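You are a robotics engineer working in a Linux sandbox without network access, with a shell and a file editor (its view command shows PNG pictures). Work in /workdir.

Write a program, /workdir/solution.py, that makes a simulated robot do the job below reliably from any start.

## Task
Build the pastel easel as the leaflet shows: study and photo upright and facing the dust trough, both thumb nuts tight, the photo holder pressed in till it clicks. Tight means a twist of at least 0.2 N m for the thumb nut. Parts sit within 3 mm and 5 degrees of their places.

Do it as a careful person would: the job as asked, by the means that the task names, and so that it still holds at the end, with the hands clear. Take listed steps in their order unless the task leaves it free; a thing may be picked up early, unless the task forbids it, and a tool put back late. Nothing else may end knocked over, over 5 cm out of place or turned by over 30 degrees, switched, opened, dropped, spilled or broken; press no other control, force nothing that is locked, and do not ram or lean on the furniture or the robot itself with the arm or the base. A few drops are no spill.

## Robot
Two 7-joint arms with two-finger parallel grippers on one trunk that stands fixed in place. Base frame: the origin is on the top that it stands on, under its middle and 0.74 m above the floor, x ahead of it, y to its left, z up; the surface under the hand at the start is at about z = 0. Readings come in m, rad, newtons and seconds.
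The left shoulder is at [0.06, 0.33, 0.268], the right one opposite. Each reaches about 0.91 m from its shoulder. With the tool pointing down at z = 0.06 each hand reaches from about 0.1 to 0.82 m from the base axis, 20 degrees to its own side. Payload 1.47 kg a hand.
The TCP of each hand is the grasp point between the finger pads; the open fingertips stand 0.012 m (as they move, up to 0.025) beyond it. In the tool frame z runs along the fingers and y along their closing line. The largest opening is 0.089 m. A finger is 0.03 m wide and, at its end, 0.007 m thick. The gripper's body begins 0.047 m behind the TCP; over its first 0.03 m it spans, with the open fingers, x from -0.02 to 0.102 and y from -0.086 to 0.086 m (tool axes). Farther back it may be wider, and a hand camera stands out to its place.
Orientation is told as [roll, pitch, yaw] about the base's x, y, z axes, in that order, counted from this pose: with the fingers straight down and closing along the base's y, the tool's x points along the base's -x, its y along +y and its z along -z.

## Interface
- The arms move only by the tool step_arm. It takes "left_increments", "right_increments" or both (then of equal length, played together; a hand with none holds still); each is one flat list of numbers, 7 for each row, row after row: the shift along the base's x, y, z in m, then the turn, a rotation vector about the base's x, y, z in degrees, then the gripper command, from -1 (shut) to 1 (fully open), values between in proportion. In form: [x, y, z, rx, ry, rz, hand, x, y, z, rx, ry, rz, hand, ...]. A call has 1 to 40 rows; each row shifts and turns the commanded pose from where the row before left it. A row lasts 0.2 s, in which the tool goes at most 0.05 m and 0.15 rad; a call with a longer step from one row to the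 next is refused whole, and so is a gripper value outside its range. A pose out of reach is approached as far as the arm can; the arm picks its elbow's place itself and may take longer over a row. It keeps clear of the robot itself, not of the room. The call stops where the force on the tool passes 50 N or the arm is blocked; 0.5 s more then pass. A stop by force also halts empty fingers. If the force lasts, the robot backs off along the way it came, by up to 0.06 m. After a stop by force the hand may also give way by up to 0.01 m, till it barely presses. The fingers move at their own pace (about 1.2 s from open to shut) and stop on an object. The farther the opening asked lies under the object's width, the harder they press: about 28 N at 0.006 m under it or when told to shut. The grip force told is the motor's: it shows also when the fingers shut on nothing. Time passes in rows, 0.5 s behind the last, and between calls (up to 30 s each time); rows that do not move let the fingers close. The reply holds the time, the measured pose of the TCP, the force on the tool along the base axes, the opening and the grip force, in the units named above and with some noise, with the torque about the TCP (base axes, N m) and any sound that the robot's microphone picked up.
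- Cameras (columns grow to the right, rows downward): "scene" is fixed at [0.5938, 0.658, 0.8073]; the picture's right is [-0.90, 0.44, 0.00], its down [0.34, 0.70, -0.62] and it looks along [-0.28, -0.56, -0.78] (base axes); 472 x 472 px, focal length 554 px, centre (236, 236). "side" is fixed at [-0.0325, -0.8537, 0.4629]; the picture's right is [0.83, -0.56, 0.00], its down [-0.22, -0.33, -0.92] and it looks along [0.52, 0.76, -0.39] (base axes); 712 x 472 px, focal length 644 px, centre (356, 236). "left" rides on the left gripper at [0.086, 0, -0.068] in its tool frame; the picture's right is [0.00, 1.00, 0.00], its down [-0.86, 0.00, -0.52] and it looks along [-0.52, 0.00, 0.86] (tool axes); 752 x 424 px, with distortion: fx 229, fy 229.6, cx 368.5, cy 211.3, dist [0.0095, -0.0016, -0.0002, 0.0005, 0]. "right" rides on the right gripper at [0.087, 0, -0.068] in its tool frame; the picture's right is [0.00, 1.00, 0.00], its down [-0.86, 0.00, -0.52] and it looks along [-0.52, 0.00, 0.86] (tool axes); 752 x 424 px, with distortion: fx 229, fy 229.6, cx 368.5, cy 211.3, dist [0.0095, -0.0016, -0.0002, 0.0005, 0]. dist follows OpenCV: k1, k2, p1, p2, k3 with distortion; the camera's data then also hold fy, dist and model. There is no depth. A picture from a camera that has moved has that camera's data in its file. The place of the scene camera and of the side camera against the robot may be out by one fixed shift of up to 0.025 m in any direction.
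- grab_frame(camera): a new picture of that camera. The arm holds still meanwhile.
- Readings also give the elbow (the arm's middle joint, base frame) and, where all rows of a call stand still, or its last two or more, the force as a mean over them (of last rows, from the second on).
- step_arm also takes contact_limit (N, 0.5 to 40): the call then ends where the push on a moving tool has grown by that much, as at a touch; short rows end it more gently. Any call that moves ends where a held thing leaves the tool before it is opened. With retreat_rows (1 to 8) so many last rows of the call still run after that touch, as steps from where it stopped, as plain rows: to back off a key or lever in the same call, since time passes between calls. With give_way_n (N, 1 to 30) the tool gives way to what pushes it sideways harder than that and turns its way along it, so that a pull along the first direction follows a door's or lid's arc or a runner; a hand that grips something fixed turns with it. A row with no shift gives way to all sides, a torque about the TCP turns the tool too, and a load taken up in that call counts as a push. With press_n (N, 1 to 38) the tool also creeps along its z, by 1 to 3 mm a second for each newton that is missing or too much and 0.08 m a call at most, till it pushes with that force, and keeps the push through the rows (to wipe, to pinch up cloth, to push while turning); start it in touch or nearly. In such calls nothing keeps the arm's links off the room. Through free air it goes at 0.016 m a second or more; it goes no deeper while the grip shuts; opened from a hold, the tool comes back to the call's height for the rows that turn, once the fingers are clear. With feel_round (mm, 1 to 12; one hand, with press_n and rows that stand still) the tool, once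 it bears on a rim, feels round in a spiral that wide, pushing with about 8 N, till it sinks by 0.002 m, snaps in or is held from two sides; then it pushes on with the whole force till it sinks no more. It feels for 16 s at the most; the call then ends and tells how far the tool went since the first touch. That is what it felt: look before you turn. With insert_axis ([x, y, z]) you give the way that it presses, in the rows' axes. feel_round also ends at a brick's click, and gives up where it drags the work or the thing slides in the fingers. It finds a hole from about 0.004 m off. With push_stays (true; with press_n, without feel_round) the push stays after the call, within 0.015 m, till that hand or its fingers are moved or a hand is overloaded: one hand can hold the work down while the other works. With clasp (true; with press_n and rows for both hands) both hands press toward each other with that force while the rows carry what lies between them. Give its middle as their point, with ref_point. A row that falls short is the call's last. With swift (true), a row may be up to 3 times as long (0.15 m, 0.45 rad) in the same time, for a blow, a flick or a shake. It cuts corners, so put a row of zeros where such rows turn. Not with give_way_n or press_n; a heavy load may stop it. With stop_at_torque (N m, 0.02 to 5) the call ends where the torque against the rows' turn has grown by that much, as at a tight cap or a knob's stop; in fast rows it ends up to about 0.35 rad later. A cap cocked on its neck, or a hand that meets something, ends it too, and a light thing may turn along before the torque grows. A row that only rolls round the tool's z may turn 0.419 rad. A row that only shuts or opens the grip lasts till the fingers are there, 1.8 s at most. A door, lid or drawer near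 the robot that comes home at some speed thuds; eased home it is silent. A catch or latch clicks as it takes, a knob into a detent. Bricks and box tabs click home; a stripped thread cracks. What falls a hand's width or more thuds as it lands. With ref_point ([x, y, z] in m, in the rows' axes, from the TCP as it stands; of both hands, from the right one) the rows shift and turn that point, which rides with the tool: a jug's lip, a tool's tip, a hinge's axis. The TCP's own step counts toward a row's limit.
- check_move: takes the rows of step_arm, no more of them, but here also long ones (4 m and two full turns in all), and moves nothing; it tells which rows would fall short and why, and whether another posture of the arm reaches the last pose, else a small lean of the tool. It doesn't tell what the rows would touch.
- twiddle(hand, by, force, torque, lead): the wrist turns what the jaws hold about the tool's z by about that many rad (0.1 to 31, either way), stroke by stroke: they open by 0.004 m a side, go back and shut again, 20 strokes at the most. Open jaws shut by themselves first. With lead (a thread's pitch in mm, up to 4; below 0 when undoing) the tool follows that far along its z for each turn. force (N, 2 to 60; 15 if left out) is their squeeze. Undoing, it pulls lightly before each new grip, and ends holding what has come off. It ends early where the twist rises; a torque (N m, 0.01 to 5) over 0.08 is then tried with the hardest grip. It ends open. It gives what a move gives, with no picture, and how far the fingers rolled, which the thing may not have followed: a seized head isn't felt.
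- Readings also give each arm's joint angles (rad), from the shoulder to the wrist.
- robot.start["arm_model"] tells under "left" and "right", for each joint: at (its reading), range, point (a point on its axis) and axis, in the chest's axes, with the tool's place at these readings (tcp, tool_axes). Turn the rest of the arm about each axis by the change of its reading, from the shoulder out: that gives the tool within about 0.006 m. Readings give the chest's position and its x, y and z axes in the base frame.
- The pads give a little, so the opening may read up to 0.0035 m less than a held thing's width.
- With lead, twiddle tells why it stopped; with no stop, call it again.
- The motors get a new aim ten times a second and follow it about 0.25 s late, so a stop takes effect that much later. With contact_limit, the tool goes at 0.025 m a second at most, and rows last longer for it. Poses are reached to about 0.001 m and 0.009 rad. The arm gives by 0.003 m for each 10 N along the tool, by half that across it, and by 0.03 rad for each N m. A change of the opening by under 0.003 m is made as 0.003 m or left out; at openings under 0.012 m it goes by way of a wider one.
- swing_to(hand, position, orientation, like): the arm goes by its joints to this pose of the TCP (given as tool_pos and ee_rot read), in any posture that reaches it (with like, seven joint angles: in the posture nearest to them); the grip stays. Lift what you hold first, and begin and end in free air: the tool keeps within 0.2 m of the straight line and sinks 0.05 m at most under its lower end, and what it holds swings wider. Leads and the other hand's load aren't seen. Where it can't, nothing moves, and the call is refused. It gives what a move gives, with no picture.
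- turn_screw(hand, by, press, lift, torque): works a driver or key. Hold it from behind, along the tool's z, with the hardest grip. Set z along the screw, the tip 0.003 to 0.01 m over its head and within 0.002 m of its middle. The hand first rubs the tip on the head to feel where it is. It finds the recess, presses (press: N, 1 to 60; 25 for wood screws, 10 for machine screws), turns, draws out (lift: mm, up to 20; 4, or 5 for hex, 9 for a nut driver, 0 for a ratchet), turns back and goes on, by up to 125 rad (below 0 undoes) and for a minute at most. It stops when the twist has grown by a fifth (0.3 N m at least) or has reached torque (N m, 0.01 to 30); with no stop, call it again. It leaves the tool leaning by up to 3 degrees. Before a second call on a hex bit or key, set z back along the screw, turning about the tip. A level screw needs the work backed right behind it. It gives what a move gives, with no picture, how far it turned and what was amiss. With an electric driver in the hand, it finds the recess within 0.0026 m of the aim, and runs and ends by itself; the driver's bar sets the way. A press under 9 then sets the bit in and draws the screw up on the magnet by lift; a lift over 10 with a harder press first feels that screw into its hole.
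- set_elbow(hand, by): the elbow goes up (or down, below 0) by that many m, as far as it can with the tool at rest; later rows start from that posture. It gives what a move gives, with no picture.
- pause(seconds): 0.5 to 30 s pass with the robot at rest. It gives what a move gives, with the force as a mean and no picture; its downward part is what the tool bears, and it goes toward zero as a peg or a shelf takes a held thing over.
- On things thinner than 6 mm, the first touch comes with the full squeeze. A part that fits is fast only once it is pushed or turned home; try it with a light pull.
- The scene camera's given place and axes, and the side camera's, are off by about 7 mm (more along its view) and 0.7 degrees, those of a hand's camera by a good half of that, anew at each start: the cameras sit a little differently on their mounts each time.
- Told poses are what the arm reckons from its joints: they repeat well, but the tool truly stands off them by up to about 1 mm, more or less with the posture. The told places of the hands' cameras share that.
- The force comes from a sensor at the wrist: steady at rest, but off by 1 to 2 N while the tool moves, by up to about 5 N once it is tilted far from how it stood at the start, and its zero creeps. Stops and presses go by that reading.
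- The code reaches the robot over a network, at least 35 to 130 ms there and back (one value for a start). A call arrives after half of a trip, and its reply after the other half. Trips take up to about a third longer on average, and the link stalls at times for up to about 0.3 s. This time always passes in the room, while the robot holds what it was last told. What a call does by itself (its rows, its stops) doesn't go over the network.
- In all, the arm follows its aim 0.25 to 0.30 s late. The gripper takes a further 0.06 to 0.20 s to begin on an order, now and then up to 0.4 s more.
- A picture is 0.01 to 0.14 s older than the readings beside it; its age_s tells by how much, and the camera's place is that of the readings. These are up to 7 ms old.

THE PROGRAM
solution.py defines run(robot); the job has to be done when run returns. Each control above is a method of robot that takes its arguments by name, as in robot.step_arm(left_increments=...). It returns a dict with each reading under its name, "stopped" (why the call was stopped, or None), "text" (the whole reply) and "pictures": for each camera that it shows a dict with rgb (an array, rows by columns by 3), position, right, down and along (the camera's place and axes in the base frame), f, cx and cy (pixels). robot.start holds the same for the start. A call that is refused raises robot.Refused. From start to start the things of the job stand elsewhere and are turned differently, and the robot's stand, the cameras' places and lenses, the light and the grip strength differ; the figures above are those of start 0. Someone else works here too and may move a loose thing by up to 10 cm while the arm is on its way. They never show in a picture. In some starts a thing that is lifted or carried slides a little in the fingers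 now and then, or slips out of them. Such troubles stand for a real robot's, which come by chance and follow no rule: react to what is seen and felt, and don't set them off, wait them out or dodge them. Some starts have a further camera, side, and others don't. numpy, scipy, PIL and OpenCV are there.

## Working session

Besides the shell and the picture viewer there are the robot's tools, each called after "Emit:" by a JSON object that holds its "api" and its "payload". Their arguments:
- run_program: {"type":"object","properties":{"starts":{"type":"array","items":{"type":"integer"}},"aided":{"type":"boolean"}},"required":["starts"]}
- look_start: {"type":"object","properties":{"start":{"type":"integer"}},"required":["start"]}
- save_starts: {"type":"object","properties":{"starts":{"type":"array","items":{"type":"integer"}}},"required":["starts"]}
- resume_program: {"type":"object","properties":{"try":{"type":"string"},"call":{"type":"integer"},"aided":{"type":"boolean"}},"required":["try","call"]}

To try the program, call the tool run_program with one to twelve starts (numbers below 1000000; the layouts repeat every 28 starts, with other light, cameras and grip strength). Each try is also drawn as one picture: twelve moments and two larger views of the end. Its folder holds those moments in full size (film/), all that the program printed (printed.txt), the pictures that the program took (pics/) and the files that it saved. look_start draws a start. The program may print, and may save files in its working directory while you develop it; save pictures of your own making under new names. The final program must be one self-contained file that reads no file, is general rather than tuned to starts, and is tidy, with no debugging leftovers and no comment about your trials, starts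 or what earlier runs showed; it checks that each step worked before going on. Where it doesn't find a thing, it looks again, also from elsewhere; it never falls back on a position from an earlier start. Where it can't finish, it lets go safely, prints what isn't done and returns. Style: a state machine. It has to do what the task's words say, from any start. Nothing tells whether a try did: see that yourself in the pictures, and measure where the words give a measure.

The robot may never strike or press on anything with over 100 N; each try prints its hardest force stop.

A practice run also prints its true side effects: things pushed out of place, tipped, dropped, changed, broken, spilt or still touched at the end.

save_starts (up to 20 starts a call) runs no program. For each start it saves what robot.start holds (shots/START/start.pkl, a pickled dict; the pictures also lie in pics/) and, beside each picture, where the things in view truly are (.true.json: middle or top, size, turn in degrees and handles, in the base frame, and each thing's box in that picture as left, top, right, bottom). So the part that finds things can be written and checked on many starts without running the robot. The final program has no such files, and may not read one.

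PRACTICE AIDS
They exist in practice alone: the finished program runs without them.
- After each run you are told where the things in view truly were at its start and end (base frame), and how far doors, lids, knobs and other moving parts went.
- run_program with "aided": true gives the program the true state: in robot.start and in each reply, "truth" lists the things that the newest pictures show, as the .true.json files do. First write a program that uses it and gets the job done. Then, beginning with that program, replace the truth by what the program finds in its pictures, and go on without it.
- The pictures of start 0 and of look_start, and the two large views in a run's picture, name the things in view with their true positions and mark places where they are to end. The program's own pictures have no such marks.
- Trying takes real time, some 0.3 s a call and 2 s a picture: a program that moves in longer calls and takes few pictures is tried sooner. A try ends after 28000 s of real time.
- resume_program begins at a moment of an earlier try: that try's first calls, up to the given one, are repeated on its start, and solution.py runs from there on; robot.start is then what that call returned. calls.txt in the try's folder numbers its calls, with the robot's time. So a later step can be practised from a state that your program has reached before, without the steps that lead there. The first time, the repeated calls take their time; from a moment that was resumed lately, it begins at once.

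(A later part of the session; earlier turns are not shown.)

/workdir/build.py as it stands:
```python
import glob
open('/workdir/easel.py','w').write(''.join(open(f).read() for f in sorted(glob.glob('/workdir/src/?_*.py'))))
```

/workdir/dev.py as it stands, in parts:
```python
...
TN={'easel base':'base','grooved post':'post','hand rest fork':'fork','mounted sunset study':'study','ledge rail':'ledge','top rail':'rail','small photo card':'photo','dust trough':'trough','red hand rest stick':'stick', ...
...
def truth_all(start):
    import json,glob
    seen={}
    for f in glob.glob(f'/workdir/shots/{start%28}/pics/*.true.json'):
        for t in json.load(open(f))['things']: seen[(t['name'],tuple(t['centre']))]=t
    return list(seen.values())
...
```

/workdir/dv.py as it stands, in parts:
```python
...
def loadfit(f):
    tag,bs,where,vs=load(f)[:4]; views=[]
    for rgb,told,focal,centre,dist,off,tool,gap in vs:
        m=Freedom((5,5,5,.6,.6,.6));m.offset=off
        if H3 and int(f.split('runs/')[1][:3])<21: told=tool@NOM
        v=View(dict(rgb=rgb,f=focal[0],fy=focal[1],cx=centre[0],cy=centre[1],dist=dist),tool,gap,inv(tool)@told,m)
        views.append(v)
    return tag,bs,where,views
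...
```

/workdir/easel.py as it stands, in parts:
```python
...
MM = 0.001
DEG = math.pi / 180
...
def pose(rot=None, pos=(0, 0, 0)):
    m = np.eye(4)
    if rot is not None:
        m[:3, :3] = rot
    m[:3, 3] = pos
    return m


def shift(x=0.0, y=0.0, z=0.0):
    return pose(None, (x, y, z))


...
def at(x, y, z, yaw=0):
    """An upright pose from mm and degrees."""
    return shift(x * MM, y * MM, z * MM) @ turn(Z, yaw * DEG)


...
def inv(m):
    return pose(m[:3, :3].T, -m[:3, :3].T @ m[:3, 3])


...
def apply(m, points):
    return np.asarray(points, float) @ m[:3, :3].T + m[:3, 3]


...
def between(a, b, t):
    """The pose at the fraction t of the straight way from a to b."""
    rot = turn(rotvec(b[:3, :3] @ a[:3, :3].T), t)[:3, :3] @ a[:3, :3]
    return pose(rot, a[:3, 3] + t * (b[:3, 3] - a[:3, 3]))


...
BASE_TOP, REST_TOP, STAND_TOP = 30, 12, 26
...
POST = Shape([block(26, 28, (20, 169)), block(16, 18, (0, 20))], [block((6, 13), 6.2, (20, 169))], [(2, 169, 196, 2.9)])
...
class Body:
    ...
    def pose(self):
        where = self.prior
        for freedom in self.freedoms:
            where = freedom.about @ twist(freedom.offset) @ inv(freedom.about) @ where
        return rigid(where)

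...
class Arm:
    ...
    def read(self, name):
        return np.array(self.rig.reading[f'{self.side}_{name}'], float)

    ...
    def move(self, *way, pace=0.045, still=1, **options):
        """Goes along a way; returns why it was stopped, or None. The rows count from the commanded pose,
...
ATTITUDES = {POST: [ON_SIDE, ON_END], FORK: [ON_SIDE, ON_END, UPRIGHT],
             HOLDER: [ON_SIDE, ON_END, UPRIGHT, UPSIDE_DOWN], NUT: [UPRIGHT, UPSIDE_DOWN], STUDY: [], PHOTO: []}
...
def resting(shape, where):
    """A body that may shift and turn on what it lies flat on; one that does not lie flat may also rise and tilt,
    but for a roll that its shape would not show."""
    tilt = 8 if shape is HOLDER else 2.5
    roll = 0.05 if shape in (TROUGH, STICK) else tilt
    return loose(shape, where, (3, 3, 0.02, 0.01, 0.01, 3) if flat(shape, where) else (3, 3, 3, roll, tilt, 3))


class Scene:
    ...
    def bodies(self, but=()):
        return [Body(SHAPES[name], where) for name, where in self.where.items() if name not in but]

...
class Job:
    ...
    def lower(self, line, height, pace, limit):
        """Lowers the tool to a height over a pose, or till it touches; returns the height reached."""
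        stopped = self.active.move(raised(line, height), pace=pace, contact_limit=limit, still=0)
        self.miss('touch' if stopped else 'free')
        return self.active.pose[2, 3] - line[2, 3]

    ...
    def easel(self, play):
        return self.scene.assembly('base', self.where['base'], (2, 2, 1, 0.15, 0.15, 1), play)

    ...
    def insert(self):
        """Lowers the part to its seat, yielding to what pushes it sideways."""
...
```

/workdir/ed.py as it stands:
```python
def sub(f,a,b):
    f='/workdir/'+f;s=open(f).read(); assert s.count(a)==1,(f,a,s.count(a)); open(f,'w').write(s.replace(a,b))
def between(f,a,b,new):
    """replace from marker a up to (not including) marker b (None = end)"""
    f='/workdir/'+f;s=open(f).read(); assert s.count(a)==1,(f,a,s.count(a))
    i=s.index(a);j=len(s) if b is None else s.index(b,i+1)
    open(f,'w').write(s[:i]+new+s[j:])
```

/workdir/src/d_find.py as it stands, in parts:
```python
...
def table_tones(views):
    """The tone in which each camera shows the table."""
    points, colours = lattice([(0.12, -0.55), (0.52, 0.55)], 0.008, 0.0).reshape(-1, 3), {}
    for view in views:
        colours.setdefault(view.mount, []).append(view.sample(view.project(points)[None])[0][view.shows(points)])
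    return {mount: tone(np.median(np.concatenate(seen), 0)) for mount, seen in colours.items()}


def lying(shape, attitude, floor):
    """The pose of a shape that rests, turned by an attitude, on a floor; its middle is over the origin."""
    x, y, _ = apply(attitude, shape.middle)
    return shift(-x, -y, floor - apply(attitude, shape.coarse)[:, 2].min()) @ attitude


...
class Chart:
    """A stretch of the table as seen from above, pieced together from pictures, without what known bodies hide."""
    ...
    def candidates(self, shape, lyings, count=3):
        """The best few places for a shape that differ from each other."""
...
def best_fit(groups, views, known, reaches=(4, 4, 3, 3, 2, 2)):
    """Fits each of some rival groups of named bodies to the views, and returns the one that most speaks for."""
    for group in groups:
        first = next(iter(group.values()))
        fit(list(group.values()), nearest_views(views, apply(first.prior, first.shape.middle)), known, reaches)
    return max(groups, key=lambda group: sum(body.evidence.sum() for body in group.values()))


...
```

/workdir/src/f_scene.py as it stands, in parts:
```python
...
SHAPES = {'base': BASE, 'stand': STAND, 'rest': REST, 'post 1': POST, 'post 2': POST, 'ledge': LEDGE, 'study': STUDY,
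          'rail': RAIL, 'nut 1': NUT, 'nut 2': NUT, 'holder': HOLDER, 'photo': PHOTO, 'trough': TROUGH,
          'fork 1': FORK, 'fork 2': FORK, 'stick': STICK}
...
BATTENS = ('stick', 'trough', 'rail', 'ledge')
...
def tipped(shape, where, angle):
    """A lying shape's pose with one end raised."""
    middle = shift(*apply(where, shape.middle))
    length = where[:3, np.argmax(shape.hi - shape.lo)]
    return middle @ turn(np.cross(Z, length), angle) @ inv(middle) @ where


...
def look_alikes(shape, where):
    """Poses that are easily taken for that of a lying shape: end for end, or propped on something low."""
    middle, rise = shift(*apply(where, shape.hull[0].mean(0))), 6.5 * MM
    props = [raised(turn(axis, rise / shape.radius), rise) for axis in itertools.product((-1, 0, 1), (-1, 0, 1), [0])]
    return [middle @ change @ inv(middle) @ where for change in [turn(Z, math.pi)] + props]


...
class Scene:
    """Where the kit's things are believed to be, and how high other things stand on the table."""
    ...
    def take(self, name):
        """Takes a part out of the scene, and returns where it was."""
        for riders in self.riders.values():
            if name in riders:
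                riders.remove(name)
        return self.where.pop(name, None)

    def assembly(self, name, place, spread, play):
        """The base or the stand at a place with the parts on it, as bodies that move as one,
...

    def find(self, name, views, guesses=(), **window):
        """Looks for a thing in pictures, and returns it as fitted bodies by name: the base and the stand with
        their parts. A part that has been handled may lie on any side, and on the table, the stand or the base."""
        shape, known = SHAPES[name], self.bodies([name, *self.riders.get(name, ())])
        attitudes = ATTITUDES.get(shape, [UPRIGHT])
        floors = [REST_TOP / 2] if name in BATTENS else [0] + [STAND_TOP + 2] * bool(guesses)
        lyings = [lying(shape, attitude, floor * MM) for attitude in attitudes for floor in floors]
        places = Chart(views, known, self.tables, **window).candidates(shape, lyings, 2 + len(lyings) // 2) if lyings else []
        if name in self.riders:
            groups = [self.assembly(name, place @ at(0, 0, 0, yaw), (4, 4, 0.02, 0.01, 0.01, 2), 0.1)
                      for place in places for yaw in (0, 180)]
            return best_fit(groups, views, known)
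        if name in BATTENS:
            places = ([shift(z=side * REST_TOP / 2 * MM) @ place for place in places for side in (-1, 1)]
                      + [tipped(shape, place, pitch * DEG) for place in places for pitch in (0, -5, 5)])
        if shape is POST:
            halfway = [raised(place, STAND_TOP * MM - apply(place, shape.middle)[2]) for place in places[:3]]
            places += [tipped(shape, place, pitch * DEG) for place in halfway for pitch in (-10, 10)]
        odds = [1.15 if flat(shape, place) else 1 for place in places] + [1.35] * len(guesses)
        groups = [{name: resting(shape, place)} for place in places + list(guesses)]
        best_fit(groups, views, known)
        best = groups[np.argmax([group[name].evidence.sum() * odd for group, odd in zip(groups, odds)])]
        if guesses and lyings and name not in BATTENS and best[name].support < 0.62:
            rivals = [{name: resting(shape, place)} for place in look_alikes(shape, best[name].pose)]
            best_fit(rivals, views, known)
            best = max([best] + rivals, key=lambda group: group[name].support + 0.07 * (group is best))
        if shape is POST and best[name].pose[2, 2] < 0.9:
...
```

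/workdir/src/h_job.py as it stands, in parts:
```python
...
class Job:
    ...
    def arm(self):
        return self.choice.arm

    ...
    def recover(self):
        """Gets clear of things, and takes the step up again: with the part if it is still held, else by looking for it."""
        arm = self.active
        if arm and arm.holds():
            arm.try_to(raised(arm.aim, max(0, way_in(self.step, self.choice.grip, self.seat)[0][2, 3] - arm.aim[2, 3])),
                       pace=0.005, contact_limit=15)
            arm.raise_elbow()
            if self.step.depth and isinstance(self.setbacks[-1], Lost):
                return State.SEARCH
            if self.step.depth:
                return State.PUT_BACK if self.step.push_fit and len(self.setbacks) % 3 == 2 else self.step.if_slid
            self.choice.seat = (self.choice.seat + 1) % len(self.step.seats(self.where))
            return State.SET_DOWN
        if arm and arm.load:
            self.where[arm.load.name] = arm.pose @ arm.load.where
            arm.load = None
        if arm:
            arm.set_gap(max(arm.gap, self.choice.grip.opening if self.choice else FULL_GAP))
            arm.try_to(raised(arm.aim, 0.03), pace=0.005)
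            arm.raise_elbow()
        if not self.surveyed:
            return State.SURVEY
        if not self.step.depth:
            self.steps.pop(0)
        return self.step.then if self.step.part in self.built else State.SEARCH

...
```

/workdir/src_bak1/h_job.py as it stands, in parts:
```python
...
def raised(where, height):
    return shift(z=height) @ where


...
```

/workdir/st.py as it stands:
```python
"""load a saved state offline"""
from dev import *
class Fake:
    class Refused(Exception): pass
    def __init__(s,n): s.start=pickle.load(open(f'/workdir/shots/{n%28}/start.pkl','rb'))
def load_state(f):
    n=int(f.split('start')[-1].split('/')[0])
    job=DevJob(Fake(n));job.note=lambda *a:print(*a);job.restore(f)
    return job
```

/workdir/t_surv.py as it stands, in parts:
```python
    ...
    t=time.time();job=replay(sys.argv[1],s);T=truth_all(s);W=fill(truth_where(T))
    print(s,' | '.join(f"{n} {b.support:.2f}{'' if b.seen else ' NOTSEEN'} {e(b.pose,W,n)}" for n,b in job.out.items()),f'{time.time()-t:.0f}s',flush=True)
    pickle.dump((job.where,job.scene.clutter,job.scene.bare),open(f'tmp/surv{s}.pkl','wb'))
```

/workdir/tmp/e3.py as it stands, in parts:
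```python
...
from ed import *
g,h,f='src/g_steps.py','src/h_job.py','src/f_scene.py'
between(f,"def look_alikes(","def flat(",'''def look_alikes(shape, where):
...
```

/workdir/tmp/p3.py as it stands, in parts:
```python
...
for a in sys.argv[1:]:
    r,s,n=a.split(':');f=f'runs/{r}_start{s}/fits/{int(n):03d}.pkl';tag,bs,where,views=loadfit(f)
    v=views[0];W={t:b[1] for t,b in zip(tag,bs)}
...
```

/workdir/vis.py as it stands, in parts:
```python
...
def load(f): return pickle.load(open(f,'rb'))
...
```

View /workdir/tmp/a.png

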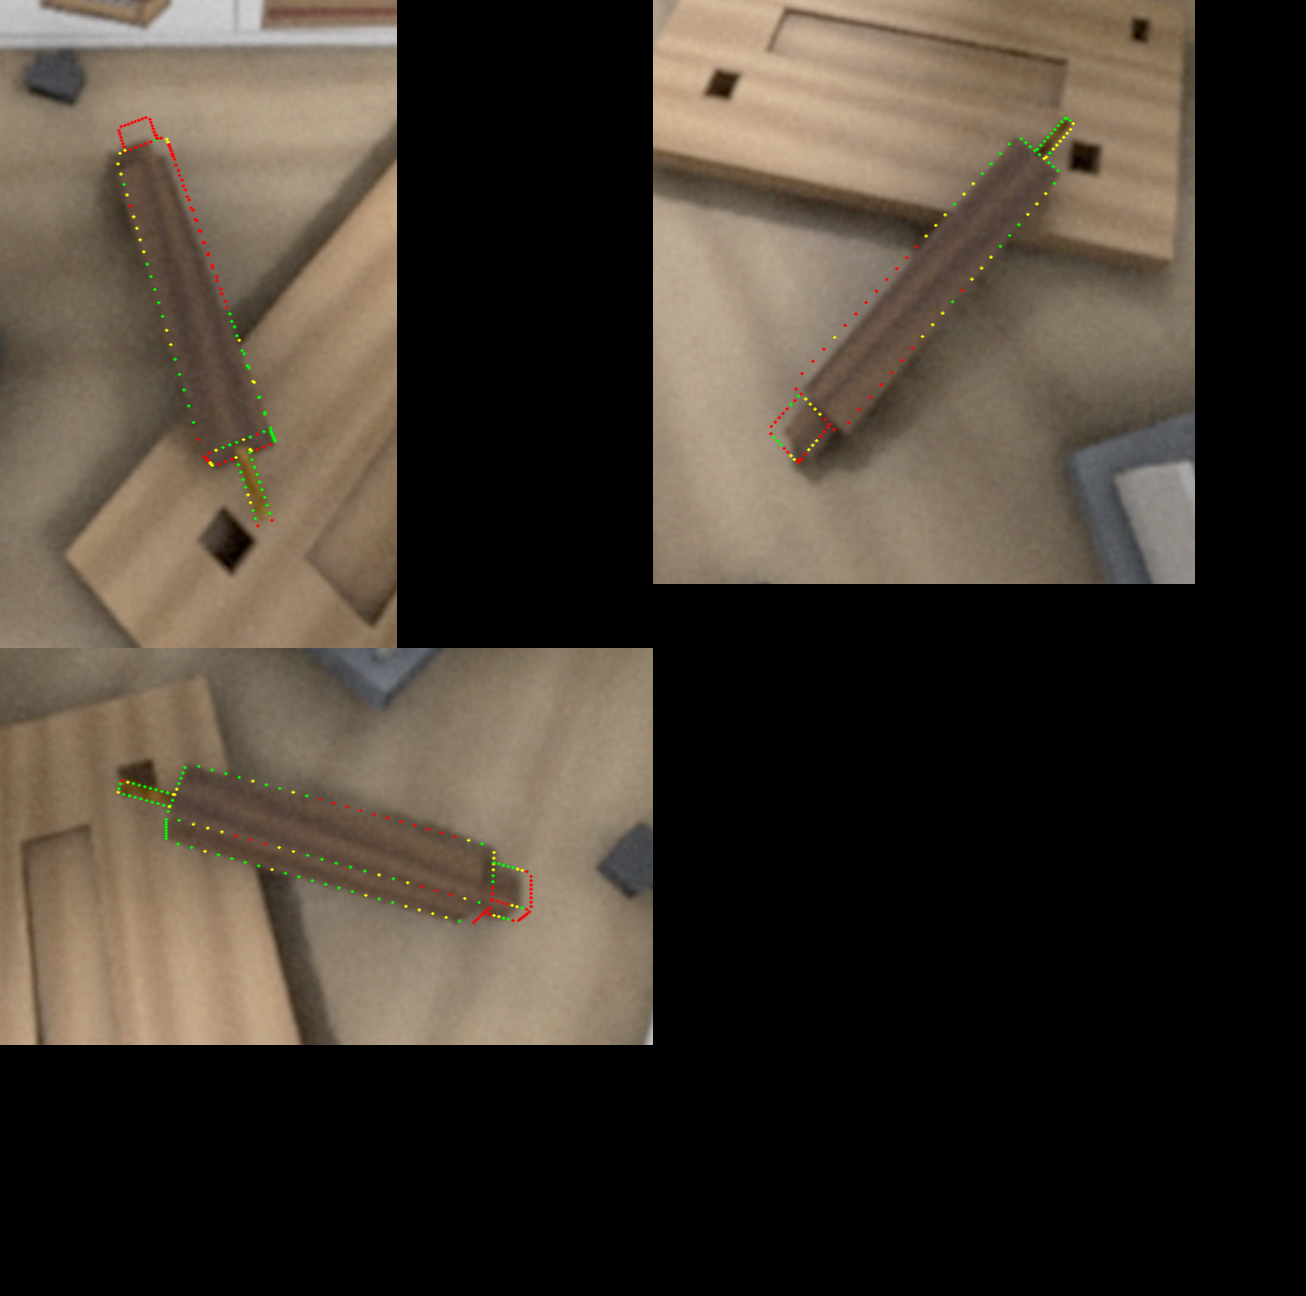

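```bash
cd /workdir && python - <<'E'
from ed import *
f='src/f_scene.py'
sub(f,'''        if shape is POST:
            halfway = [raised(place, STAND_TOP * MM - apply(place, shape.middle)[2]) for place in places[:3]]
            places += [tipped(shape, place, pitch * DEG) for place in halfway for pitch in (-10, 10)]
''','''        if shape is POST:
            places = [self.fallen(shape, turned) for place in places for turned in [place] + look_alikes(shape, place)[:1]]
''')
sub(f,'''    def find(self, name, views, guesses=(), **window):''','''    def fallen(self, shape, where):
        """Where a shape comes to rest if it falls straight down on the table, the base or the stand."""
        rests = []
        for place in (tipped(shape, where, pitch * DEG) for pitch in sorted(range(-25, 26), key=abs)):
            points = apply(place, shape.wire)
            floors = [SHAPES[name].hi[2] * (np.abs(apply(inv(self.where[name]), points)) < SHAPES[name].hi)[:, :2].all(1)
                      for name in self.riders]
            rests.append(raised(place, (np.max(floors, 0) - points[:, 2]).max()))
        return min(rests, key=lambda rest: round(apply(rest, shape.middle)[2], 4))

    def find(self, name, views, guesses=(), **window):''')
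sub('src/h_job.py','''            self.where[arm.load.name] = arm.pose @ arm.load.where
''','''            self.where[arm.load.name] = self.scene.fallen(SHAPES[arm.load.name], arm.pose @ arm.load.where)
''')
E
python build.py; cat > t_post.py <<'E'
from dv import *
import sys,time,pickle
from dev import *
from st import Fake
for a in sys.argv[1:]:
    r,s,n=a.split(':');d=f'runs/{r}_start{s}'
    tag,bs,where,views=loadfit(f'{d}/fits/{int(n):03d}.pkl');name=tag[0]
    class R: arms=[]
    sc=Scene(R);sc.where.update(where);sc.take(name);sc.tables={v.mount:table_tones(views)[v.mount] for v in views}
    import glob
    st=pickle.load(open(sorted(glob.glob(d+'/states/*SEARCH.pkl'))[0],'rb'));g=sc.fallen(SHAPES[name],st['where'][name])
    truth=[t for t in pickle.load(open(f'{d}/fits/{int(n):03d}.pkl','rb'))[-1] if TN.get(t['name'])==name.split()[0]]
    p=apply(g,SHAPES[name].middle);t=time.time()
    b=sc.find(name,views,[g,st['origin']],corners=p[:2]+[[-0.2],[0.2]],pitch=2*MM)[name]
    print(a,name,round(b.support,2),b.tally.sum(0),np.round(apply(b.pose,b.shape.middle)/MM),'x',b.pose[:3,0],'z',b.pose[:3,2],f'{time.time()-t:.0f}s',[(t['centre'],t['tilt']) for t in truth])
E
grep -n "found post\|found fork" runs/028_start61/log.txt runs/028_start66/log.txt runs/027_start52/log.txt | head -8 | cut -c1-170; timeout 500 python t_post.py 028:60:13 028:62:13 028:64:13 028:64:14 028:64:16 028:61:13; sed -n '/def best_fit/,/^$/p' src/d_find.py
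```

```text
runs/028_start61/log.txt:27:[189]   found post 1 fit 13 sup 0.70 seen True [285.   46.8   8.4] [-18.44 -70.86 -93.36] err [ 0.7  0.2 -0.1] yaw 6.6 tilt 71.9/72
runs/028_start61/log.txt:35:[215]   found post 1 fit 14 sup 0.71 seen True [284.7  46.7   8.5] [ -11.3   -71.41 -100.94] err [0.4 0.4 0.1] yaw -0.9 tilt 71.8/72
runs/028_start61/log.txt:47:[273]   found post 1 fit 16 sup 0.83 seen True [ 357.2 -156.2   44. ] [ 104.96  -89.25 -126.66] err [-0.8 -0.3  0.7] yaw 75.3 tilt 90.2/90
runs/028_start66/log.txt:32:[277]   found fork 1 fit 15 sup 0.17 seen False [286.7 407.2   9.4] [   1.98    0.31 -101.94] err [48.3 11.3 -0.6] yaw 1.1 tilt 2.0/0
runs/028_start66/log.txt:36:[349]   found fork 1 fit 17 sup 0.72 seen True [252.3 159.1   8. ] [ 115.2    90.   -109.29] err [-0.3 -0.3 -0. ] yaw -65.3 tilt 90.0/90
runs/028_start66/log.txt:44:[384]   found fork 1 fit 18 sup 0.79 seen True [251.9 159.    8. ] [131.33  90.   -93.46] err [-0.7 -0.2 -0. ] yaw -49.5 tilt 90.0/90
runs/028_start66/log.txt:56:[414]   found fork 1 fit 20 sup 0.81 seen True [460.1 130.4   8. ] [-135.6    90.     89.74] err [-0.3  0.  -0. ] yaw 44.7 tilt 90.0/90
runs/027_start52/log.txt:63:[236]   found post 2 fit 19 sup 0.72 seen True [209.4  61.5  41.7] [-11.05 -88.19  38.16] err [-2.1 -0.8 -1.3] yaw 11.2 tilt 88.2/88
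028:60:13 post 1 0.73 [342.794 472.   ] [469. 287.  98.] x [-0.777 -0.63  -0.004] z [-0.002 -0.004  1.   ] 3s [([0.469, 0.287, 0.098], 0), ([0.343, 0.445, 0.104], 0)]
028:62:13 post 1 0.83 [280.676 339.   ] [290. 281. 124.] x [-0.998 -0.068 -0.002] z [-0.001 -0.006  1.   ] 3s [([0.29, 0.28, 0.124], 0), ([0.281, 0.315, 0.104], 0)]
028:64:13 post 1 0.77 [319.515 413.   ] [369. 107.  34.] x [-0.215 -0.175 -0.961] z [-0.947 -0.204  0.249] 3s [([0.371, 0.107, 0.034], 76), ([0.327, 0.344, 0.104], 0)]
028:64:14 post 1 0.72 [284.191 393.   ] [369. 108.  35.] x [-0.219 -0.161 -0.962] z [-0.948 -0.199  0.249] 3s [([0.371, 0.107, 0.034], 76), ([0.327, 0.344, 0.104], 0)]
028:64:16 post 1 0.21 [ 52.853 249.   ] [345. 399. 105.] x [-0.416 -0.909  0.025] z [0.015 0.021 1.   ] 3s [([0.371, 0.107, 0.034], 76), ([0.327, 0.344, 0.104], 0)]
028:61:13 post 1 0.52 [213.819 415.   ] [319. 127.  36.] x [-0.043 -0.4    0.916] z [-0.357 -0.85  -0.388] 3s [([0.321, 0.132, 0.039], 72), ([0.367, 0.251, 0.104], 0)]
def best_fit(groups, views, known, reaches=(4, 4, 3, 3, 2, 2)):
    """Fits each of some rival groups of named bodies to the views, and returns the one that most speaks for."""
    for group in groups:
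        first = next(iter(group.values()))
        fit(list(group.values()), nearest_views(views, apply(first.prior, first.shape.middle)), known, reaches)
    return max(groups, key=lambda group: sum(body.evidence.sum() for body in group.values()))
```

```bash
cd /workdir && cat src/d_find.py | sed -n 40,150p; cat > t_post2.py <<'E'
from dv import *
import sys,time,pickle,glob
from dev import *
for a in sys.argv[1:]:
    r,s,n=a.split(':');d=f'runs/{r}_start{s}'
    tag,bs,where,views=loadfit(f'{d}/fits/{int(n):03d}.pkl');name=tag[0]
    class R: arms=[]
    sc=Scene(R);sc.where.update(where);sc.take(name);sc.tables={v.mount:table_tones(views)[v.mount] for v in views}
    p=apply(bs[0][1],POST.middle);known=sc.bodies()
    lyings=[lying(POST,at_,f*MM) for at_ in ATTITUDES[POST] for f in (0,28)]
    print(a)
    for c in Chart(views,known,sc.tables,corners=p[:2]+[[-0.2],[0.2]],pitch=2*MM).candidates(POST,lyings,4):
      for c in (c,look_alikes(POST,c)[0]):
        f=sc.fallen(POST,c);b=best_fit([{name:resting(POST,f)}],views,known)[name]
        print('  ',np.round(apply(c,POST.middle)/MM),c[:3,2],'->',np.round(apply(f,POST.middle)/MM)[2],f[2,2].round(2),'->',np.round(apply(b.pose,POST.middle)/MM),b.pose[:3,2],round(b.support,2))
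E
python t_post2.py 028:64:16 028:61:13
```

```text
    """The pose of a shape that rests, turned by an attitude, on a floor; its middle is over the origin."""
    x, y, _ = apply(attitude, shape.middle)
    return shift(-x, -y, floor - apply(attitude, shape.coarse)[:, 2].min()) @ attitude


def stencil(shape, where, pitch):
    """A picture of a lying shape from above, with its upper edges in two channels and its face in a third,
    and the height of those edges."""
    half = int(shape.radius / pitch) + 2
    eye = apply(inv(where), 5 * Z)
    rows = shape.outline(eye)
    points, along = apply(where, rows[:, 0]), rows[:, 1] @ where[:3, :3].T
    keep = (np.abs(along[:, 2]) < 0.5) & (points[:, 2] > apply(where, shape.middle)[2] - MM)
    keep &= ~shape.hides(rows[:, 0], eye, -0.02 * MM)
    picture = np.zeros((2 * half + 1, 2 * half + 1, 3), np.float32)
    np.add.at(picture[..., :2], tuple((points[keep, :2].T / pitch).round().astype(int) + half), -doubled(along[keep]) / keep.sum())
    ground = lattice(np.outer((-1, 1), (1, 1)) * (half + 0.5) * pitch, pitch, -MM).reshape(-1, 3)
    face = shape.hides(apply(inv(where), ground), eye, -MM).reshape(picture.shape[:2])
    picture[..., 2] = face / face.sum()
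    return picture, np.median(points[keep, 2])


class Chart:
    """A stretch of the table as seen from above, pieced together from pictures, without what known bodies hide."""

    def __init__(self, views, known, tables, corners=WORKPLACE, pitch=2.5 * MM):
        self.views, self.known, self.tables, self.pitch = views, known, tables, pitch
        size = np.ceil((corners[1] - corners[0]) / (4 * pitch)) * 4 * pitch
        self.corners = np.array([corners[0], corners[0] + size])
        self.layers = {}

    def layer(self, height):
        """The grain and the tones of whatever lies at a height."""
        step = round(height / (2 * self.pitch))
        if step not in self.layers:
            points = lattice(self.corners, 4 * self.pitch, 2 * self.pitch * step)
            total, weights = 0, 1e-3
            for view in self.views:
                near = (0.4 / np.linalg.norm(points - view.camera[:3, 3], axis=-1)) ** 6
                shown = view.shows(points.reshape(-1, 3), self.known).reshape(near.shape)
                maps = cv2.resize(np.dstack([view.project(points), near * shown]).astype(np.float32), None, fx=4, fy=4)
                colours = view.sample(maps[..., :2])
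                seen = np.dstack([grain(colours) * np.float32([-1, 1]), tone(colours) - self.tables[view.mount]])
                total, weights = total + seen * maps[..., 2:], weights + maps[..., 2:]
            self.layers[step] = np.float32(total / weights)
        return self.layers[step]

    def vacant(self, height):
        """Where none of the known bodies is at a height."""
        points = lattice(self.corners, 2 * self.pitch, height)
        free = np.ones(points.shape[:2], np.float32)
        for body in self.known:
            free *= ~inside(apply(inv(body.pose), points), body.shape.hull)
        return cv2.resize(free, None, fx=2, fy=2)

    def matches(self, shape, where):
        """Likely places and headings for a shape that lies as at where, each with its score."""
        picture, height = stencil(shape, where, self.pitch)
        layer, free = self.layer(height), self.vacant(apply(where, shape.middle)[2])
        maps = layer[..., 0].copy(), layer[..., 1].copy(), likeness(shape, layer[..., 2:]) * free
        soft = cv2.GaussianBlur(picture, (0, 0), 2)
        halves = 1 if np.abs(soft - soft[::-1, ::-1]).sum() < 0.08 * np.abs(soft).sum() else 2
        for yaw in np.linspace(0, halves * math.pi, halves * 2 * max(6, round(0.55 * shape.radius / self.pitch)), endpoint=False):
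            spin = cv2.getRotationMatrix2D((len(picture) // 2,) * 2, yaw / DEG, 1)
            turned = cv2.warpAffine(picture, spin, picture.shape[:2]) @ np.float32(turn(Z, -2 * yaw)[:3, :3])
            a, b, colour = (cv2.filter2D(m, -1, turned[..., k], borderType=cv2.BORDER_CONSTANT) for k, m in enumerate(maps))
            scores = (a + b) * (0.03 + colour)
            for _ in range(2):
                i, j = np.unravel_index(scores.argmax(), scores.shape)
                yield scores[i, j], shift(*self.corners[0] + np.array([i + 0.5, j + 0.5]) * self.pitch) @ turn(Z, yaw) @ where
                cv2.circle(scores, (int(j), int(i)), 10, -1, -1)

    def candidates(self, shape, lyings, count=3):
        """The best few places for a shape that differ from each other."""
        matches = sorted((match for where in lyings for match in self.matches(shape, where)), key=lambda match: -match[0])
        best = []
        for score, place in matches:
            distinct = all(apart(place, other)[0] > 0.012 or apart(place, other)[1] > 25 * DEG for other in best)
            if distinct and len(best) < count and score >= 0.5 * matches[0][0]:
                best.append(place)
        return best or [matches[0][1]]


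def nearest_views(views, point, count=6):
    """The views that show a point from closest by."""
    return sorted(views, key=lambda view: norm(view.camera[:3, 3] - point) + 1 - view.shows(point[None])[0])[:count]


def best_fit(groups, views, known, reaches=(4, 4, 3, 3, 2, 2)):
    """Fits each of some rival groups of named bodies to the views, and returns the one that most speaks for."""
    for group in groups:
        first = next(iter(group.values()))
        fit(list(group.values()), nearest_views(views, apply(first.prior, first.shape.middle)), known, reaches)
    return max(groups, key=lambda group: sum(body.evidence.sum() for body in group.values()))


def see_through(view, table, known):
    """For each pixel: whether it shows the bare table, and whether one of the known bodies."""
    off = tone(cv2.GaussianBlur(view.rgb, (0, 0), 1.5)) - table
    bare = np.uint8((np.hypot(off[..., 0], off[..., 1]) < 0.15) & (np.abs(off[..., 2] + 0.2) < 0.9))
    screened = np.zeros_like(bare)
    for body in known:
        for box in body.shape.hull:
            corners = apply(inv(view.camera) @ body.pose, wire(box + [[-5 * MM], [5 * MM]], 1.0))
            if corners[:, 2].min() > 0.05:
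                cv2.fillConvexPoly(screened, cv2.convexHull(view.pixels(corners).round().astype(np.int32)), 1)
    _, labels, stats, _ = cv2.connectedComponentsWithStats(cv2.morphologyEx(bare | screened, cv2.MORPH_OPEN, np.ones((5, 5))))
    return np.dstack([bare * (1 - screened) * (stats[labels, cv2.CC_STAT_AREA] > 4000), screened])


def clutter_heights(views, known, tables, ground):
028:64:16
   [500.  16.  42.] [0. 1. 0.] -> 14.0 0.0 -> [502.  15.  14.] [0.01 1.   0.  ] 0.14
   [500.   9.  42.] [-0. -1.  0.] -> 14.0 0.0 -> [501.  10.  14.] [-0.033 -0.999 -0.   ] 0.12
   [508.  36.  42.] [ 0. -1.  0.] -> 14.0 0.0 -> [510.  37.  14.] [ 0.02 -1.    0.  ] 0.17
   [508.  43.  42.] [0. 1. 0.] -> 14.0 0.0 -> [509.  45.  14.] [-0.011  1.     0.   ] 0.16
   [506.  34.  41.] [-0. -1.  0.] -> 13.0 0.0 -> [508.  35.  13.] [-0.001 -1.    -0.   ] 0.15
   [506.  41.  41.] [0. 1. 0.] -> 13.0 0.0 -> [507.  42.  13.] [0.015 1.    0.   ] 0.18
   [502.  14.  41.] [0. 1. 0.] -> 13.0 0.0 -> [504.  14.  13.] [0.01 1.   0.  ] 0.17
   [502.   7.  41.] [-0. -1.  0.] -> 13.0 0.0 -> [504.   7.  13.] [-0.016 -1.    -0.   ] 0.13
028:61:13
   [324. 138.  42.] [0.396 0.918 0.   ] -> 40.0 0.0 -> [324. 138.  40.] [0.389 0.921 0.021] 0.42
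   [321. 131.  42.] [-0.396 -0.918  0.   ] -> 39.0 -0.36 -> [320. 129.  37.] [-0.364 -0.844 -0.394] 0.42
   [324. 138.  41.] [0.396 0.918 0.   ] -> 39.0 0.0 -> [324. 138.  41.] [0.393 0.92  0.01 ] 0.45
   [321. 131.  41.] [-0.396 -0.918  0.   ] -> 38.0 -0.36 -> [321. 127.  36.] [-0.364 -0.837 -0.409] 0.45
   [328. 150.  42.] [-0.342 -0.94   0.   ] -> 40.0 0.0 -> [328. 151.  39.] [-0.337 -0.94   0.051] 0.37
   [330. 156.  42.] [0.342 0.94  0.   ] -> 40.0 0.0 -> [331. 156.  37.] [0.329 0.944 0.005] 0.38
   [310. 108.  42.] [0.396 0.918 0.   ] -> 42.0 -0.03 -> [311. 109.  40.] [0.404 0.913 0.054] 0.39
   [307. 101.  42.] [-0.396 -0.918  0.   ] -> 43.0 0.03 -> [308. 103.  39.] [-0.41  -0.911 -0.046] 0.41
```

```bash
cd /workdir && python - <<'E'
from ed import *
f='src/f_scene.py'
sub(f,'''            places = [self.fallen(shape, turned) for place in places for turned in [place] + look_alikes(shape, place)[:1]]
''','''            places += [look_alikes(shape, place)[0] for place in places]
            places = [self.fallen(shape, place @ shift(z=poise)) @ shift(z=-poise) for place in places for poise in (-0.02, 0.02)]
''')
E
python build.py; timeout 500 python t_post.py 028:60:13 028:64:13 028:64:14 028:61:13 028:61:14 028:61:16 027:52:19; grep -E "==|SETBACK|plan |SLID|gauged|CHECK|aim |touch|free" runs/028_start61/log.txt | sed -n '4,60p' | cut -c1-150
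```

```text
028:60:13 post 1 0.73 [342.794 472.   ] [469. 287.  98.] x [-0.777 -0.63  -0.004] z [-0.002 -0.004  1.   ] 3s [([0.469, 0.287, 0.098], 0), ([0.343, 0.445, 0.104], 0)]
028:64:13 post 1 0.77 [320.701 414.   ] [369. 107.  34.] x [-0.217 -0.174 -0.961] z [-0.946 -0.204  0.25 ] 3s [([0.371, 0.107, 0.034], 76), ([0.327, 0.344, 0.104], 0)]
028:64:14 post 1 0.72 [281.543 390.   ] [369. 108.  35.] x [-0.22  -0.163 -0.962] z [-0.947 -0.2    0.25 ] 3s [([0.371, 0.107, 0.034], 76), ([0.327, 0.344, 0.104], 0)]
028:61:13 post 1 0.43 [217.432 504.   ] [324. 138.  41.] x [ 0.02  -0.026  0.999] z [0.39  0.921 0.017] 3s [([0.321, 0.132, 0.039], 72), ([0.367, 0.251, 0.104], 0)]
028:61:14 post 1 0.4 [176.722 447.   ] [314. 109.  33.] x [-0.182 -0.241  0.953] z [0.366 0.883 0.293] 4s [([0.321, 0.132, 0.039], 72), ([0.367, 0.251, 0.104], 0)]
028:61:16 post 1 0.83 [406.788 490.   ] [ 266. -120.   44.] x [-0.008 -0.011  1.   ] z [-0.929  0.37  -0.003] 3s [([0.267, -0.12, 0.043], 90), ([0.367, 0.251, 0.104], 0)]
027:52:19 post 2 0.73 [331.298 455.   ] [122.  17.  45.] x [0.026 0.023 0.999] z [-0.89  -0.456  0.034] 3s [([0.362, 0.086, 0.108], 0), ([0.123, 0.019, 0.046], 88)]
[125] == APPROACH post 1 call 82
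[152] == GRASP post 1 call 88
[161] == AIM post 1 call 94
[168] SETBACK AIM the post 1 has left the fingers
[168] == RECOVER post 1 call 97
[172] == SEARCH post 1 call 99
[189] == PLAN post 1 call 108
[199] plan post 1 1.39 left 2 1
[199] == APPROACH post 1 call 111
[215] == GRASP post 1 call 120
[226] == SET_DOWN post 1 call 126
[241]    touch [ 0.2 -0.6  0.1] [-0.1 -0.2 -0.1] [-0.1  0.3  0.8] [ 0.05 -0.05  0.02] 0.0279
[243] == PLAN post 1 call 132
[244] plan post 1 4.21 right 19 0
[244] == APPROACH post 1 call 133
[273] == GRASP post 1 call 145
[284] == AIM post 1 call 151
[294] == INSERT post 1 call 157
[296]    aim 0.0 0.0 [ 0.7 -0.1 23.8] [-0.   0.1  0.1] [-0.2 -1.   4.7] [ 0.16 -0.01 -0.03] 0.0279
[297]    touch [ 0.8  0.  23.9] [-0. -0.  0.] [-0.4 -1.2  1.9] [ 0.22 -0.04 -0.03] 0.0279
[299]    aim -2.1 1.2 [ 0.7 -0.2 23.8] [-0.2 -0.4  0.1] [0.9 0.3 5.3] [ 0.34 -0.16 -0.03] 0.0279
[300]    touch [-0.2  0.  23.5] [-0.2 -0.6  0.1] [-0.3 -1.1  0.6] [ 0.26 -0.07 -0.04] 0.0279
[302]    aim -2.1 -1.2 [-2.1 -1.5 23.4] [-0.1  0.1 -0. ] [-1.  -0.7  1.9] [ 0.26  0.01 -0.05] 0.0279
[304]    touch [-1.6 -0.7 22.4] [ 0. -0.  0.] [-0.8 -0.5  0.5] [ 0.26  0.   -0.05] 0.0279
[306]    aim -0.0 2.4 [-0.5  1.2 23.2] [-0.3  0.1  0.1] [ 0.7 -1.8  1.1] [ 0.1  -0.18  0.  ] 0.0279
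[307]    touch [-0.2  1.  22.8] [-0.3  0.2  0.1] [ 0.5 -2.3  1.3] [ 0.08 -0.16 -0.02] 0.0279
[309]    aim -0.0 -2.4 [ 0.3 -1.4 23.3] [ 0.3  0.1 -0. ] [-1.9 -0.6  1.4] [ 0.24  0.13 -0.08] 0.0279
[310]    touch [ 0.  -1.1 23. ] [0.2 0.2 0. ] [-1.5 -1.   1.6] [ 0.21  0.08 -0.08] 0.0279
[312]    aim 2.1 1.2 [ 0.8  0.9 23.9] [-0.2  0.4  0.1] [-0.3 -2.8  1.5] [ 0.04 -0.06 -0.04] 0.0279
[314]    touch [ 1.8  1.2 23.7] [-0.1  0.1 -0. ] [-0.2 -0.8  1. ] [ 0.24 -0.09 -0.03] 0.0279
[316]    aim 2.1 -1.2 [ 2.2 -0.9 24. ] [ 0.1 -0.1 -0. ] [-2.  -0.2  5.4] [ 0.2   0.12 -0.05] 0.0279
[317]    touch [ 2.2 -0.9 24. ] [ 0.1 -0.1 -0. ] [-0.3 -1.1  1.5] [ 0.19 -0.05 -0.04] 0.0279
[318] SETBACK INSERT the post 1 does not go in
[318] == RECOVER post 1 call 178
[321] == GAUGE post 1 call 179
[329]    touch [ 0.4 -6.7 24.1] [ 0.1 -0.2 -0. ] [-0.3 -0.9  1.8] [ 0.22 -0.08 -0.03] 0.0279
[330]    gauged 4.3 [0. 4. 0.]
[330] == AIM post 1 call 184
[337] == INSERT post 1 call 190
[339]    aim 0.0 0.0 [ 0.4 -0.3 23. ] [ 0.1 -0.1  0. ] [-0.1 -0.8  0.6] [ 0.23 -0.06 -0.03] 0.0279
[342]    free [ 0.  -0.  12.9] [0.1 0.1 0. ] [-0.5 -2.2  0.2] [ 0.16 -0.01 -0.07] 0.0279
[342]    free [-0.1 -0.5  8.4] [ 0.1 -0.1  0. ] [-0.4 -1.2  0.8] [ 0.21 -0.05 -0.03] 0.0279
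[347]    touch [ 0.3 -0.2  0.6] [ 0.1 -0.1  0. ] [-0.3 -1.   1.8] [ 0.19 -0.05 -0.04] 0.0279
[347] == RELEASE post 1 call 196
[350] == CHECK post 1 call 198
[355] CHECK post 1 0.86 [-0.1  0.  -0. ] [-0.3 -0.4 -0.7]
[355] == FINISH  call 201
```

```bash
cd /workdir && python - <<'E'
from ed import *
f='src/f_scene.py'
sub(f,'''            places += [look_alikes(shape, place)[0] for place in places]
            places = [self.fallen(shape, place @ shift(z=poise)) @ shift(z=-poise) for place in places for poise in (-0.02, 0.02)]
''','''            ends = places[:3] + [look_alikes(shape, place)[0] for place in places[:3]]
            places += [self.fallen(shape, tipped(shape, place, pitch * DEG), ()) for place in ends for pitch in (-17, -12, 12, 17)]
''')
between(f,'    def fallen(self','    def find(self','''    def fallen(self, shape, where, floors=('base', 'stand')):
        """Where a shape comes to rest if it falls straight down, on the table or on one of some other floors."""
        points, heights = apply(where, shape.coarse), 0
        for name in floors:
            over = (np.abs(apply(inv(self.where[name]), points)) < SHAPES[name].hi)[:, :2].all(1)
            heights = np.maximum(heights, over * SHAPES[name].hi[2])
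        return raised(where, (heights - points[:, 2]).max())

''')
E
cat ed.py; python build.py; grep -n "def fallen" -A12 easel.py | head -16;  timeout 500 python t_post.py 028:60:13 028:62:13 028:64:13 028:64:14 028:61:13 028:61:14 028:61:16 027:52:19 | cut -c1-170
```

```text
def sub(f,a,b):
    f='/workdir/'+f;s=open(f).read(); assert s.count(a)==1,(f,a,s.count(a)); open(f,'w').write(s.replace(a,b))
def between(f,a,b,new):
    """replace from marker a up to (not including) marker b (None = end)"""
    f='/workdir/'+f;s=open(f).read(); assert s.count(a)==1,(f,a,s.count(a))
    i=s.index(a);j=len(s) if b is None else s.index(b,i+1)
    open(f,'w').write(s[:i]+new+s[j:])
1065:    def fallen(self, shape, where, floors=('base', 'stand')):
1066-        """Where a shape comes to rest if it falls straight down, on the table or on one of some other floors."""
1067-        points, heights = apply(where, shape.coarse), 0
1068-        for name in floors:
1069-            over = (np.abs(apply(inv(self.where[name]), points)) < SHAPES[name].hi)[:, :2].all(1)
1070-            heights = np.maximum(heights, over * SHAPES[name].hi[2])
1071-        return raised(where, (heights - points[:, 2]).max())
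1072-
1073-    def find(self, name, views, guesses=(), **window):
1074-        """Looks for a thing in pictures, and returns it as fitted bodies by name: the base and the stand with
1075-        their parts. A part that has been handled may lie on any side, and on the table, the stand or the base."""
1076-        shape, known = SHAPES[name], self.bodies([name, *self.riders.get(name, ())])
1077-        attitudes = ATTITUDES.get(shape, [UPRIGHT])
028:60:13 post 1 0.74 [348.863 473.   ] [469. 287.  99.] x [-0.777 -0.629  0.001] z [0.    0.001 1.   ] 3s [([0.469, 0.287, 0.098], 0), ([0.343, 0.445, 0.104], 0)]
028:62:13 post 1 0.83 [280.16 339.  ] [290. 281. 124.] x [-0.998 -0.067 -0.002] z [-0.001 -0.006  1.   ] 3s [([0.29, 0.28, 0.124], 0), ([0.281, 0.315, 0.104], 0)]
028:64:13 post 1 0.78 [320.107 413.   ] [369. 107.  34.] x [-0.215 -0.175 -0.961] z [-0.947 -0.204  0.249] 4s [([0.371, 0.107, 0.034], 76), ([0.327, 0.344, 0.104], 0)]
028:64:14 post 1 0.65 [247.986 384.   ] [369. 107.  35.] x [-0.22  -0.172 -0.96 ] z [-0.946 -0.201  0.253] 3s [([0.371, 0.107, 0.034], 76), ([0.327, 0.344, 0.104], 0)]
028:61:13 post 1 0.71 [286.922 405.   ] [321. 133.  39.] x [-0.022 -0.33   0.944] z [0.367 0.875 0.315] 3s [([0.321, 0.132, 0.039], 72), ([0.367, 0.251, 0.104], 0)]
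028:61:14 post 1 0.36 [ 68.349 191.   ] [311. 107.  15.] x [-0.056  0.024 -0.998] z [ 0.4    0.916 -0.   ] 3s [([0.321, 0.132, 0.039], 72), ([0.367, 0.251, 0.104], 0)]
028:61:16 post 1 0.83 [403.363 485.   ] [ 266. -120.   44.] x [-0.008 -0.011  1.   ] z [-0.929  0.37  -0.004] 3s [([0.267, -0.12, 0.043], 90), ([0.367, 0.251, 0.104], 0)]
027:52:19 post 2 0.73 [330.495 454.   ] [122.  17.  45.] x [0.027 0.023 0.999] z [-0.889 -0.456  0.034] 3s [([0.362, 0.086, 0.108], 0), ([0.123, 0.019, 0.046], 88)]
```

```bash
cd /workdir && python - <<'E'
from ed import *
f='src/f_scene.py'
between(f,"        floors = [REST_TOP / 2] if name in BATTENS","        odds = [1.15",'''        floors = [REST_TOP / 2 * (name in BATTENS)] + [STAND_TOP + 2] * bool(guesses and name not in self.riders)
        lyings = [lying(shape, attitude, floor * MM) for attitude in attitudes for floor in floors]
        places = Chart(views, known, self.tables, **window).candidates(shape, lyings, 2 + len(lyings) // 2) if lyings else []
        if name in self.riders:
            groups = [self.assembly(name, place @ at(0, 0, 0, yaw), (4, 4, 0.02, 0.01, 0.01, 2), 0.1)
                      for place in places for yaw in (0, 180)]
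            return best_fit(groups, views, known)
        ends = places[:3] + [look_alikes(shape, place)[0] for place in places[:3] if shape is POST]
        if name in BATTENS:
            places = ([shift(z=side * REST_TOP / 2 * MM) @ place for place in places for side in (-1, 1)]
                      + [tipped(shape, place, pitch * DEG) for place in places for pitch in (0, -5, 5)])
        if guesses and (name in BATTENS or shape is POST):
            places += [self.fallen(shape, tipped(shape, place, pitch * DEG), ()) for place in ends for pitch in (-17, -12, 12, 17)]
''')
E
python build.py; timeout 500 python t_post.py 028:64:13 028:61:13 028:69:13 | cut -c1-170; python - <<'E'
import sys;sys.path.insert(0,'/workdir')
from dev import *
out=[]
for n in range(28):
    t={x['name']:x for x in truth_all(n)}
    a,b,c=t.get('mounted sunset study'),t.get('small photo card'),t.get('hand rest fork')
    s=t.get('grey parts stand') or c
    out.append((n,round((a['yaw']-s['yaw'])%360),a['tilt'],b and round((b['yaw']-s['yaw'])%360),b and b['tilt']))
print(out)
E
cat build.py
```

```text
028:64:13 post 1 0.78 [320.107 413.   ] [369. 107.  34.] x [-0.215 -0.175 -0.961] z [-0.947 -0.204  0.249] 4s [([0.371, 0.107, 0.034], 76), ([0.327, 0.344, 0.104], 0)]
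028:61:13 post 1 0.71 [286.922 405.   ] [321. 133.  39.] x [-0.022 -0.33   0.944] z [0.367 0.875 0.315] 3s [([0.321, 0.132, 0.039], 72), ([0.367, 0.251, 0.104], 0)]
028:69:13 trough 0.73 [191.429 261.   ] [478. -55.  11.] x [-0.683  0.73   0.   ] z [-0. -0.  1.] 1s [([0.478, -0.055, 0.011], 180)]
[(0, 0, 2, 0, 1), (1, 0, 2, 0, 1), (2, 0, 2, 0, 1), (3, 0, 2, 0, 1), (4, 0, 2, 0, 1), (5, 0, 2, 0, 1), (6, 0, 2, 0, 1), (7, 0, 2, 0, 1), (8, 0, 2, 0, 1), (9, 0, 2, 0, 1), (10, 0, 2, 0, 1), (11, 0, 2, 0, 1), (12, 0, 2, 0, 1), (13, 0, 2, 0, 1), (14, 0, 2, 0, 1), (15, 0, 2, 0, 1), (16, 0, 2, 0, 1), (17, 0, 2, 0, 1), (18, 0, 2, 0, 1), (19, 0, 2, 0, 1), (20, 0, 2, 0, 1), (21, 0, 2, 0, 1), (22, 0, 2, 0, 1), (23, 0, 2, 0, 1), (24, 0, 2, 0, 1), (25, 0, 2, 0, 1), (26, 0, 2, 0, 1), (27, 0, 2, 0, 1)]
import glob
open('/workdir/easel.py','w').write(''.join(open(f).read() for f in sorted(glob.glob('/workdir/src/?_*.py'))))
```

```bash
cd /workdir && cat > build.py <<'E'
"""build.py: src -> easel.py (with logging hooks) and final.py (tidy)"""
import glob,re,ast,collections
text=''.join(open(f).read() for f in sorted(glob.glob('/workdir/src/?_*.py')))
open('/workdir/easel.py','w').write(text)
tidy=re.sub(r'(?m)^ *self\.(note|show|miss|enter|found|checked)\(.*\n','',text)
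tidy=tidy.replace('        stopped = self.active.move(raised(line, height)','        self.active.move(raised(line, height)')
open('/workdir/final.py','w').write(tidy)
tree=ast.parse(tidy)
words=collections.Counter(re.findall(r'[A-Za-z_]\w*',tidy))
for node in ast.walk(tree):
    if isinstance(node,(ast.FunctionDef,ast.ClassDef)):
        if words[node.name]<2 and node.name.upper() not in words and not node.name.startswith('__'): print('unused def',node.name)
    if isinstance(node,ast.FunctionDef):
        names=[n for n in ast.walk(node) if isinstance(n,ast.Name)]
        for n in {n.id for n in names if isinstance(n.ctx,ast.Store)}-{n.id for n in names if isinstance(n.ctx,ast.Load)}-{'_'}: print('unused local',node.name,n)
        for a in node.args.args:
            if a.arg not in {n.id for n in names}|{'self','_'}: print('unused arg',node.name,a.arg)
for node in tree.body:
    for n in ast.walk(node) if isinstance(node,ast.Assign) else []:
        if isinstance(n,ast.Name) and isinstance(n.ctx,ast.Store) and words[n.id]<2: print('unused name',n.id)
    for a in node.names if isinstance(node,(ast.Import,ast.ImportFrom)) else []:
        if words[a.asname or a.name]<2: print('unused import',a.name)
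for k,l in enumerate(tidy.split('\n')):
    if len(l)>140: print('long line',k+1,len(l))
E
python build.py; wc final.py; head -40 final.py; grep -n "print(\|open(" final.py
```

```text
 2035 12549 99529 final.py
import contextlib
import dataclasses
import enum
import functools
import itertools
import math
import re

import cv2
import numpy as np
from scipy.ndimage import distance_transform_edt, maximum_filter, minimum_filter
from scipy.spatial.transform import Rotation

MM = 0.001
DEG = math.pi / 180
X, Y, Z = np.eye(3)


# ---------------------------------------------------------------- poses (4 x 4 matrices)

def pose(rot=None, pos=(0, 0, 0)):
    m = np.eye(4)
    if rot is not None:
        m[:3, :3] = rot
    m[:3, 3] = pos
    return m


def shift(x=0.0, y=0.0, z=0.0):
    return pose(None, (x, y, z))


def turn(axis, angle):
    return pose(cv2.Rodrigues(np.asarray(axis, float) * angle)[0])


def at(x, y, z, yaw=0):
    """An upright pose from mm and degrees."""
    return shift(x * MM, y * MM, z * MM) @ turn(Z, yaw * DEG)

1415:            print('Not done:', ', '.join(dict.fromkeys(step.part for step in self.steps)) + '.', 'Last setback:', self.setbacks[-1])
1417:            print('The easel is built.')
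```

```bash
cd /workdir; timeout 500 python dry.py 3 5 14 20 2>&1 | cut -c1-260; cat solution.py
```

```text
3 Tll0.39/0.51 Tll0.25/0.44 holder:2.5l2 [trough UNWIND] swing trough:7.1r4 DONE DONE rows 2724 7s
5 Tlr0.17/0.52 Tll0.37/0.38 holder:1.8l3 trough:2.6r0 DONE DONE rows 2858 6s
14 Tll0.39/0.55 Tll0.54/0.41 holder:2.4l3 trough:2.6r0 DONE DONE rows 2763 6s
20 [ledge BANNED] ledge:2.5r1 rail:3.6r0 Tll0.57/0.35 Tlr0.20/0.50 [nut 2 UNWIND] swing holder:1.6l2 trough:2.8r0 DONE DONE rows 2955 7s
import sys; sys.path.insert(0,'/workdir')
import dev
def run(robot):
    dev.main(robot)
```

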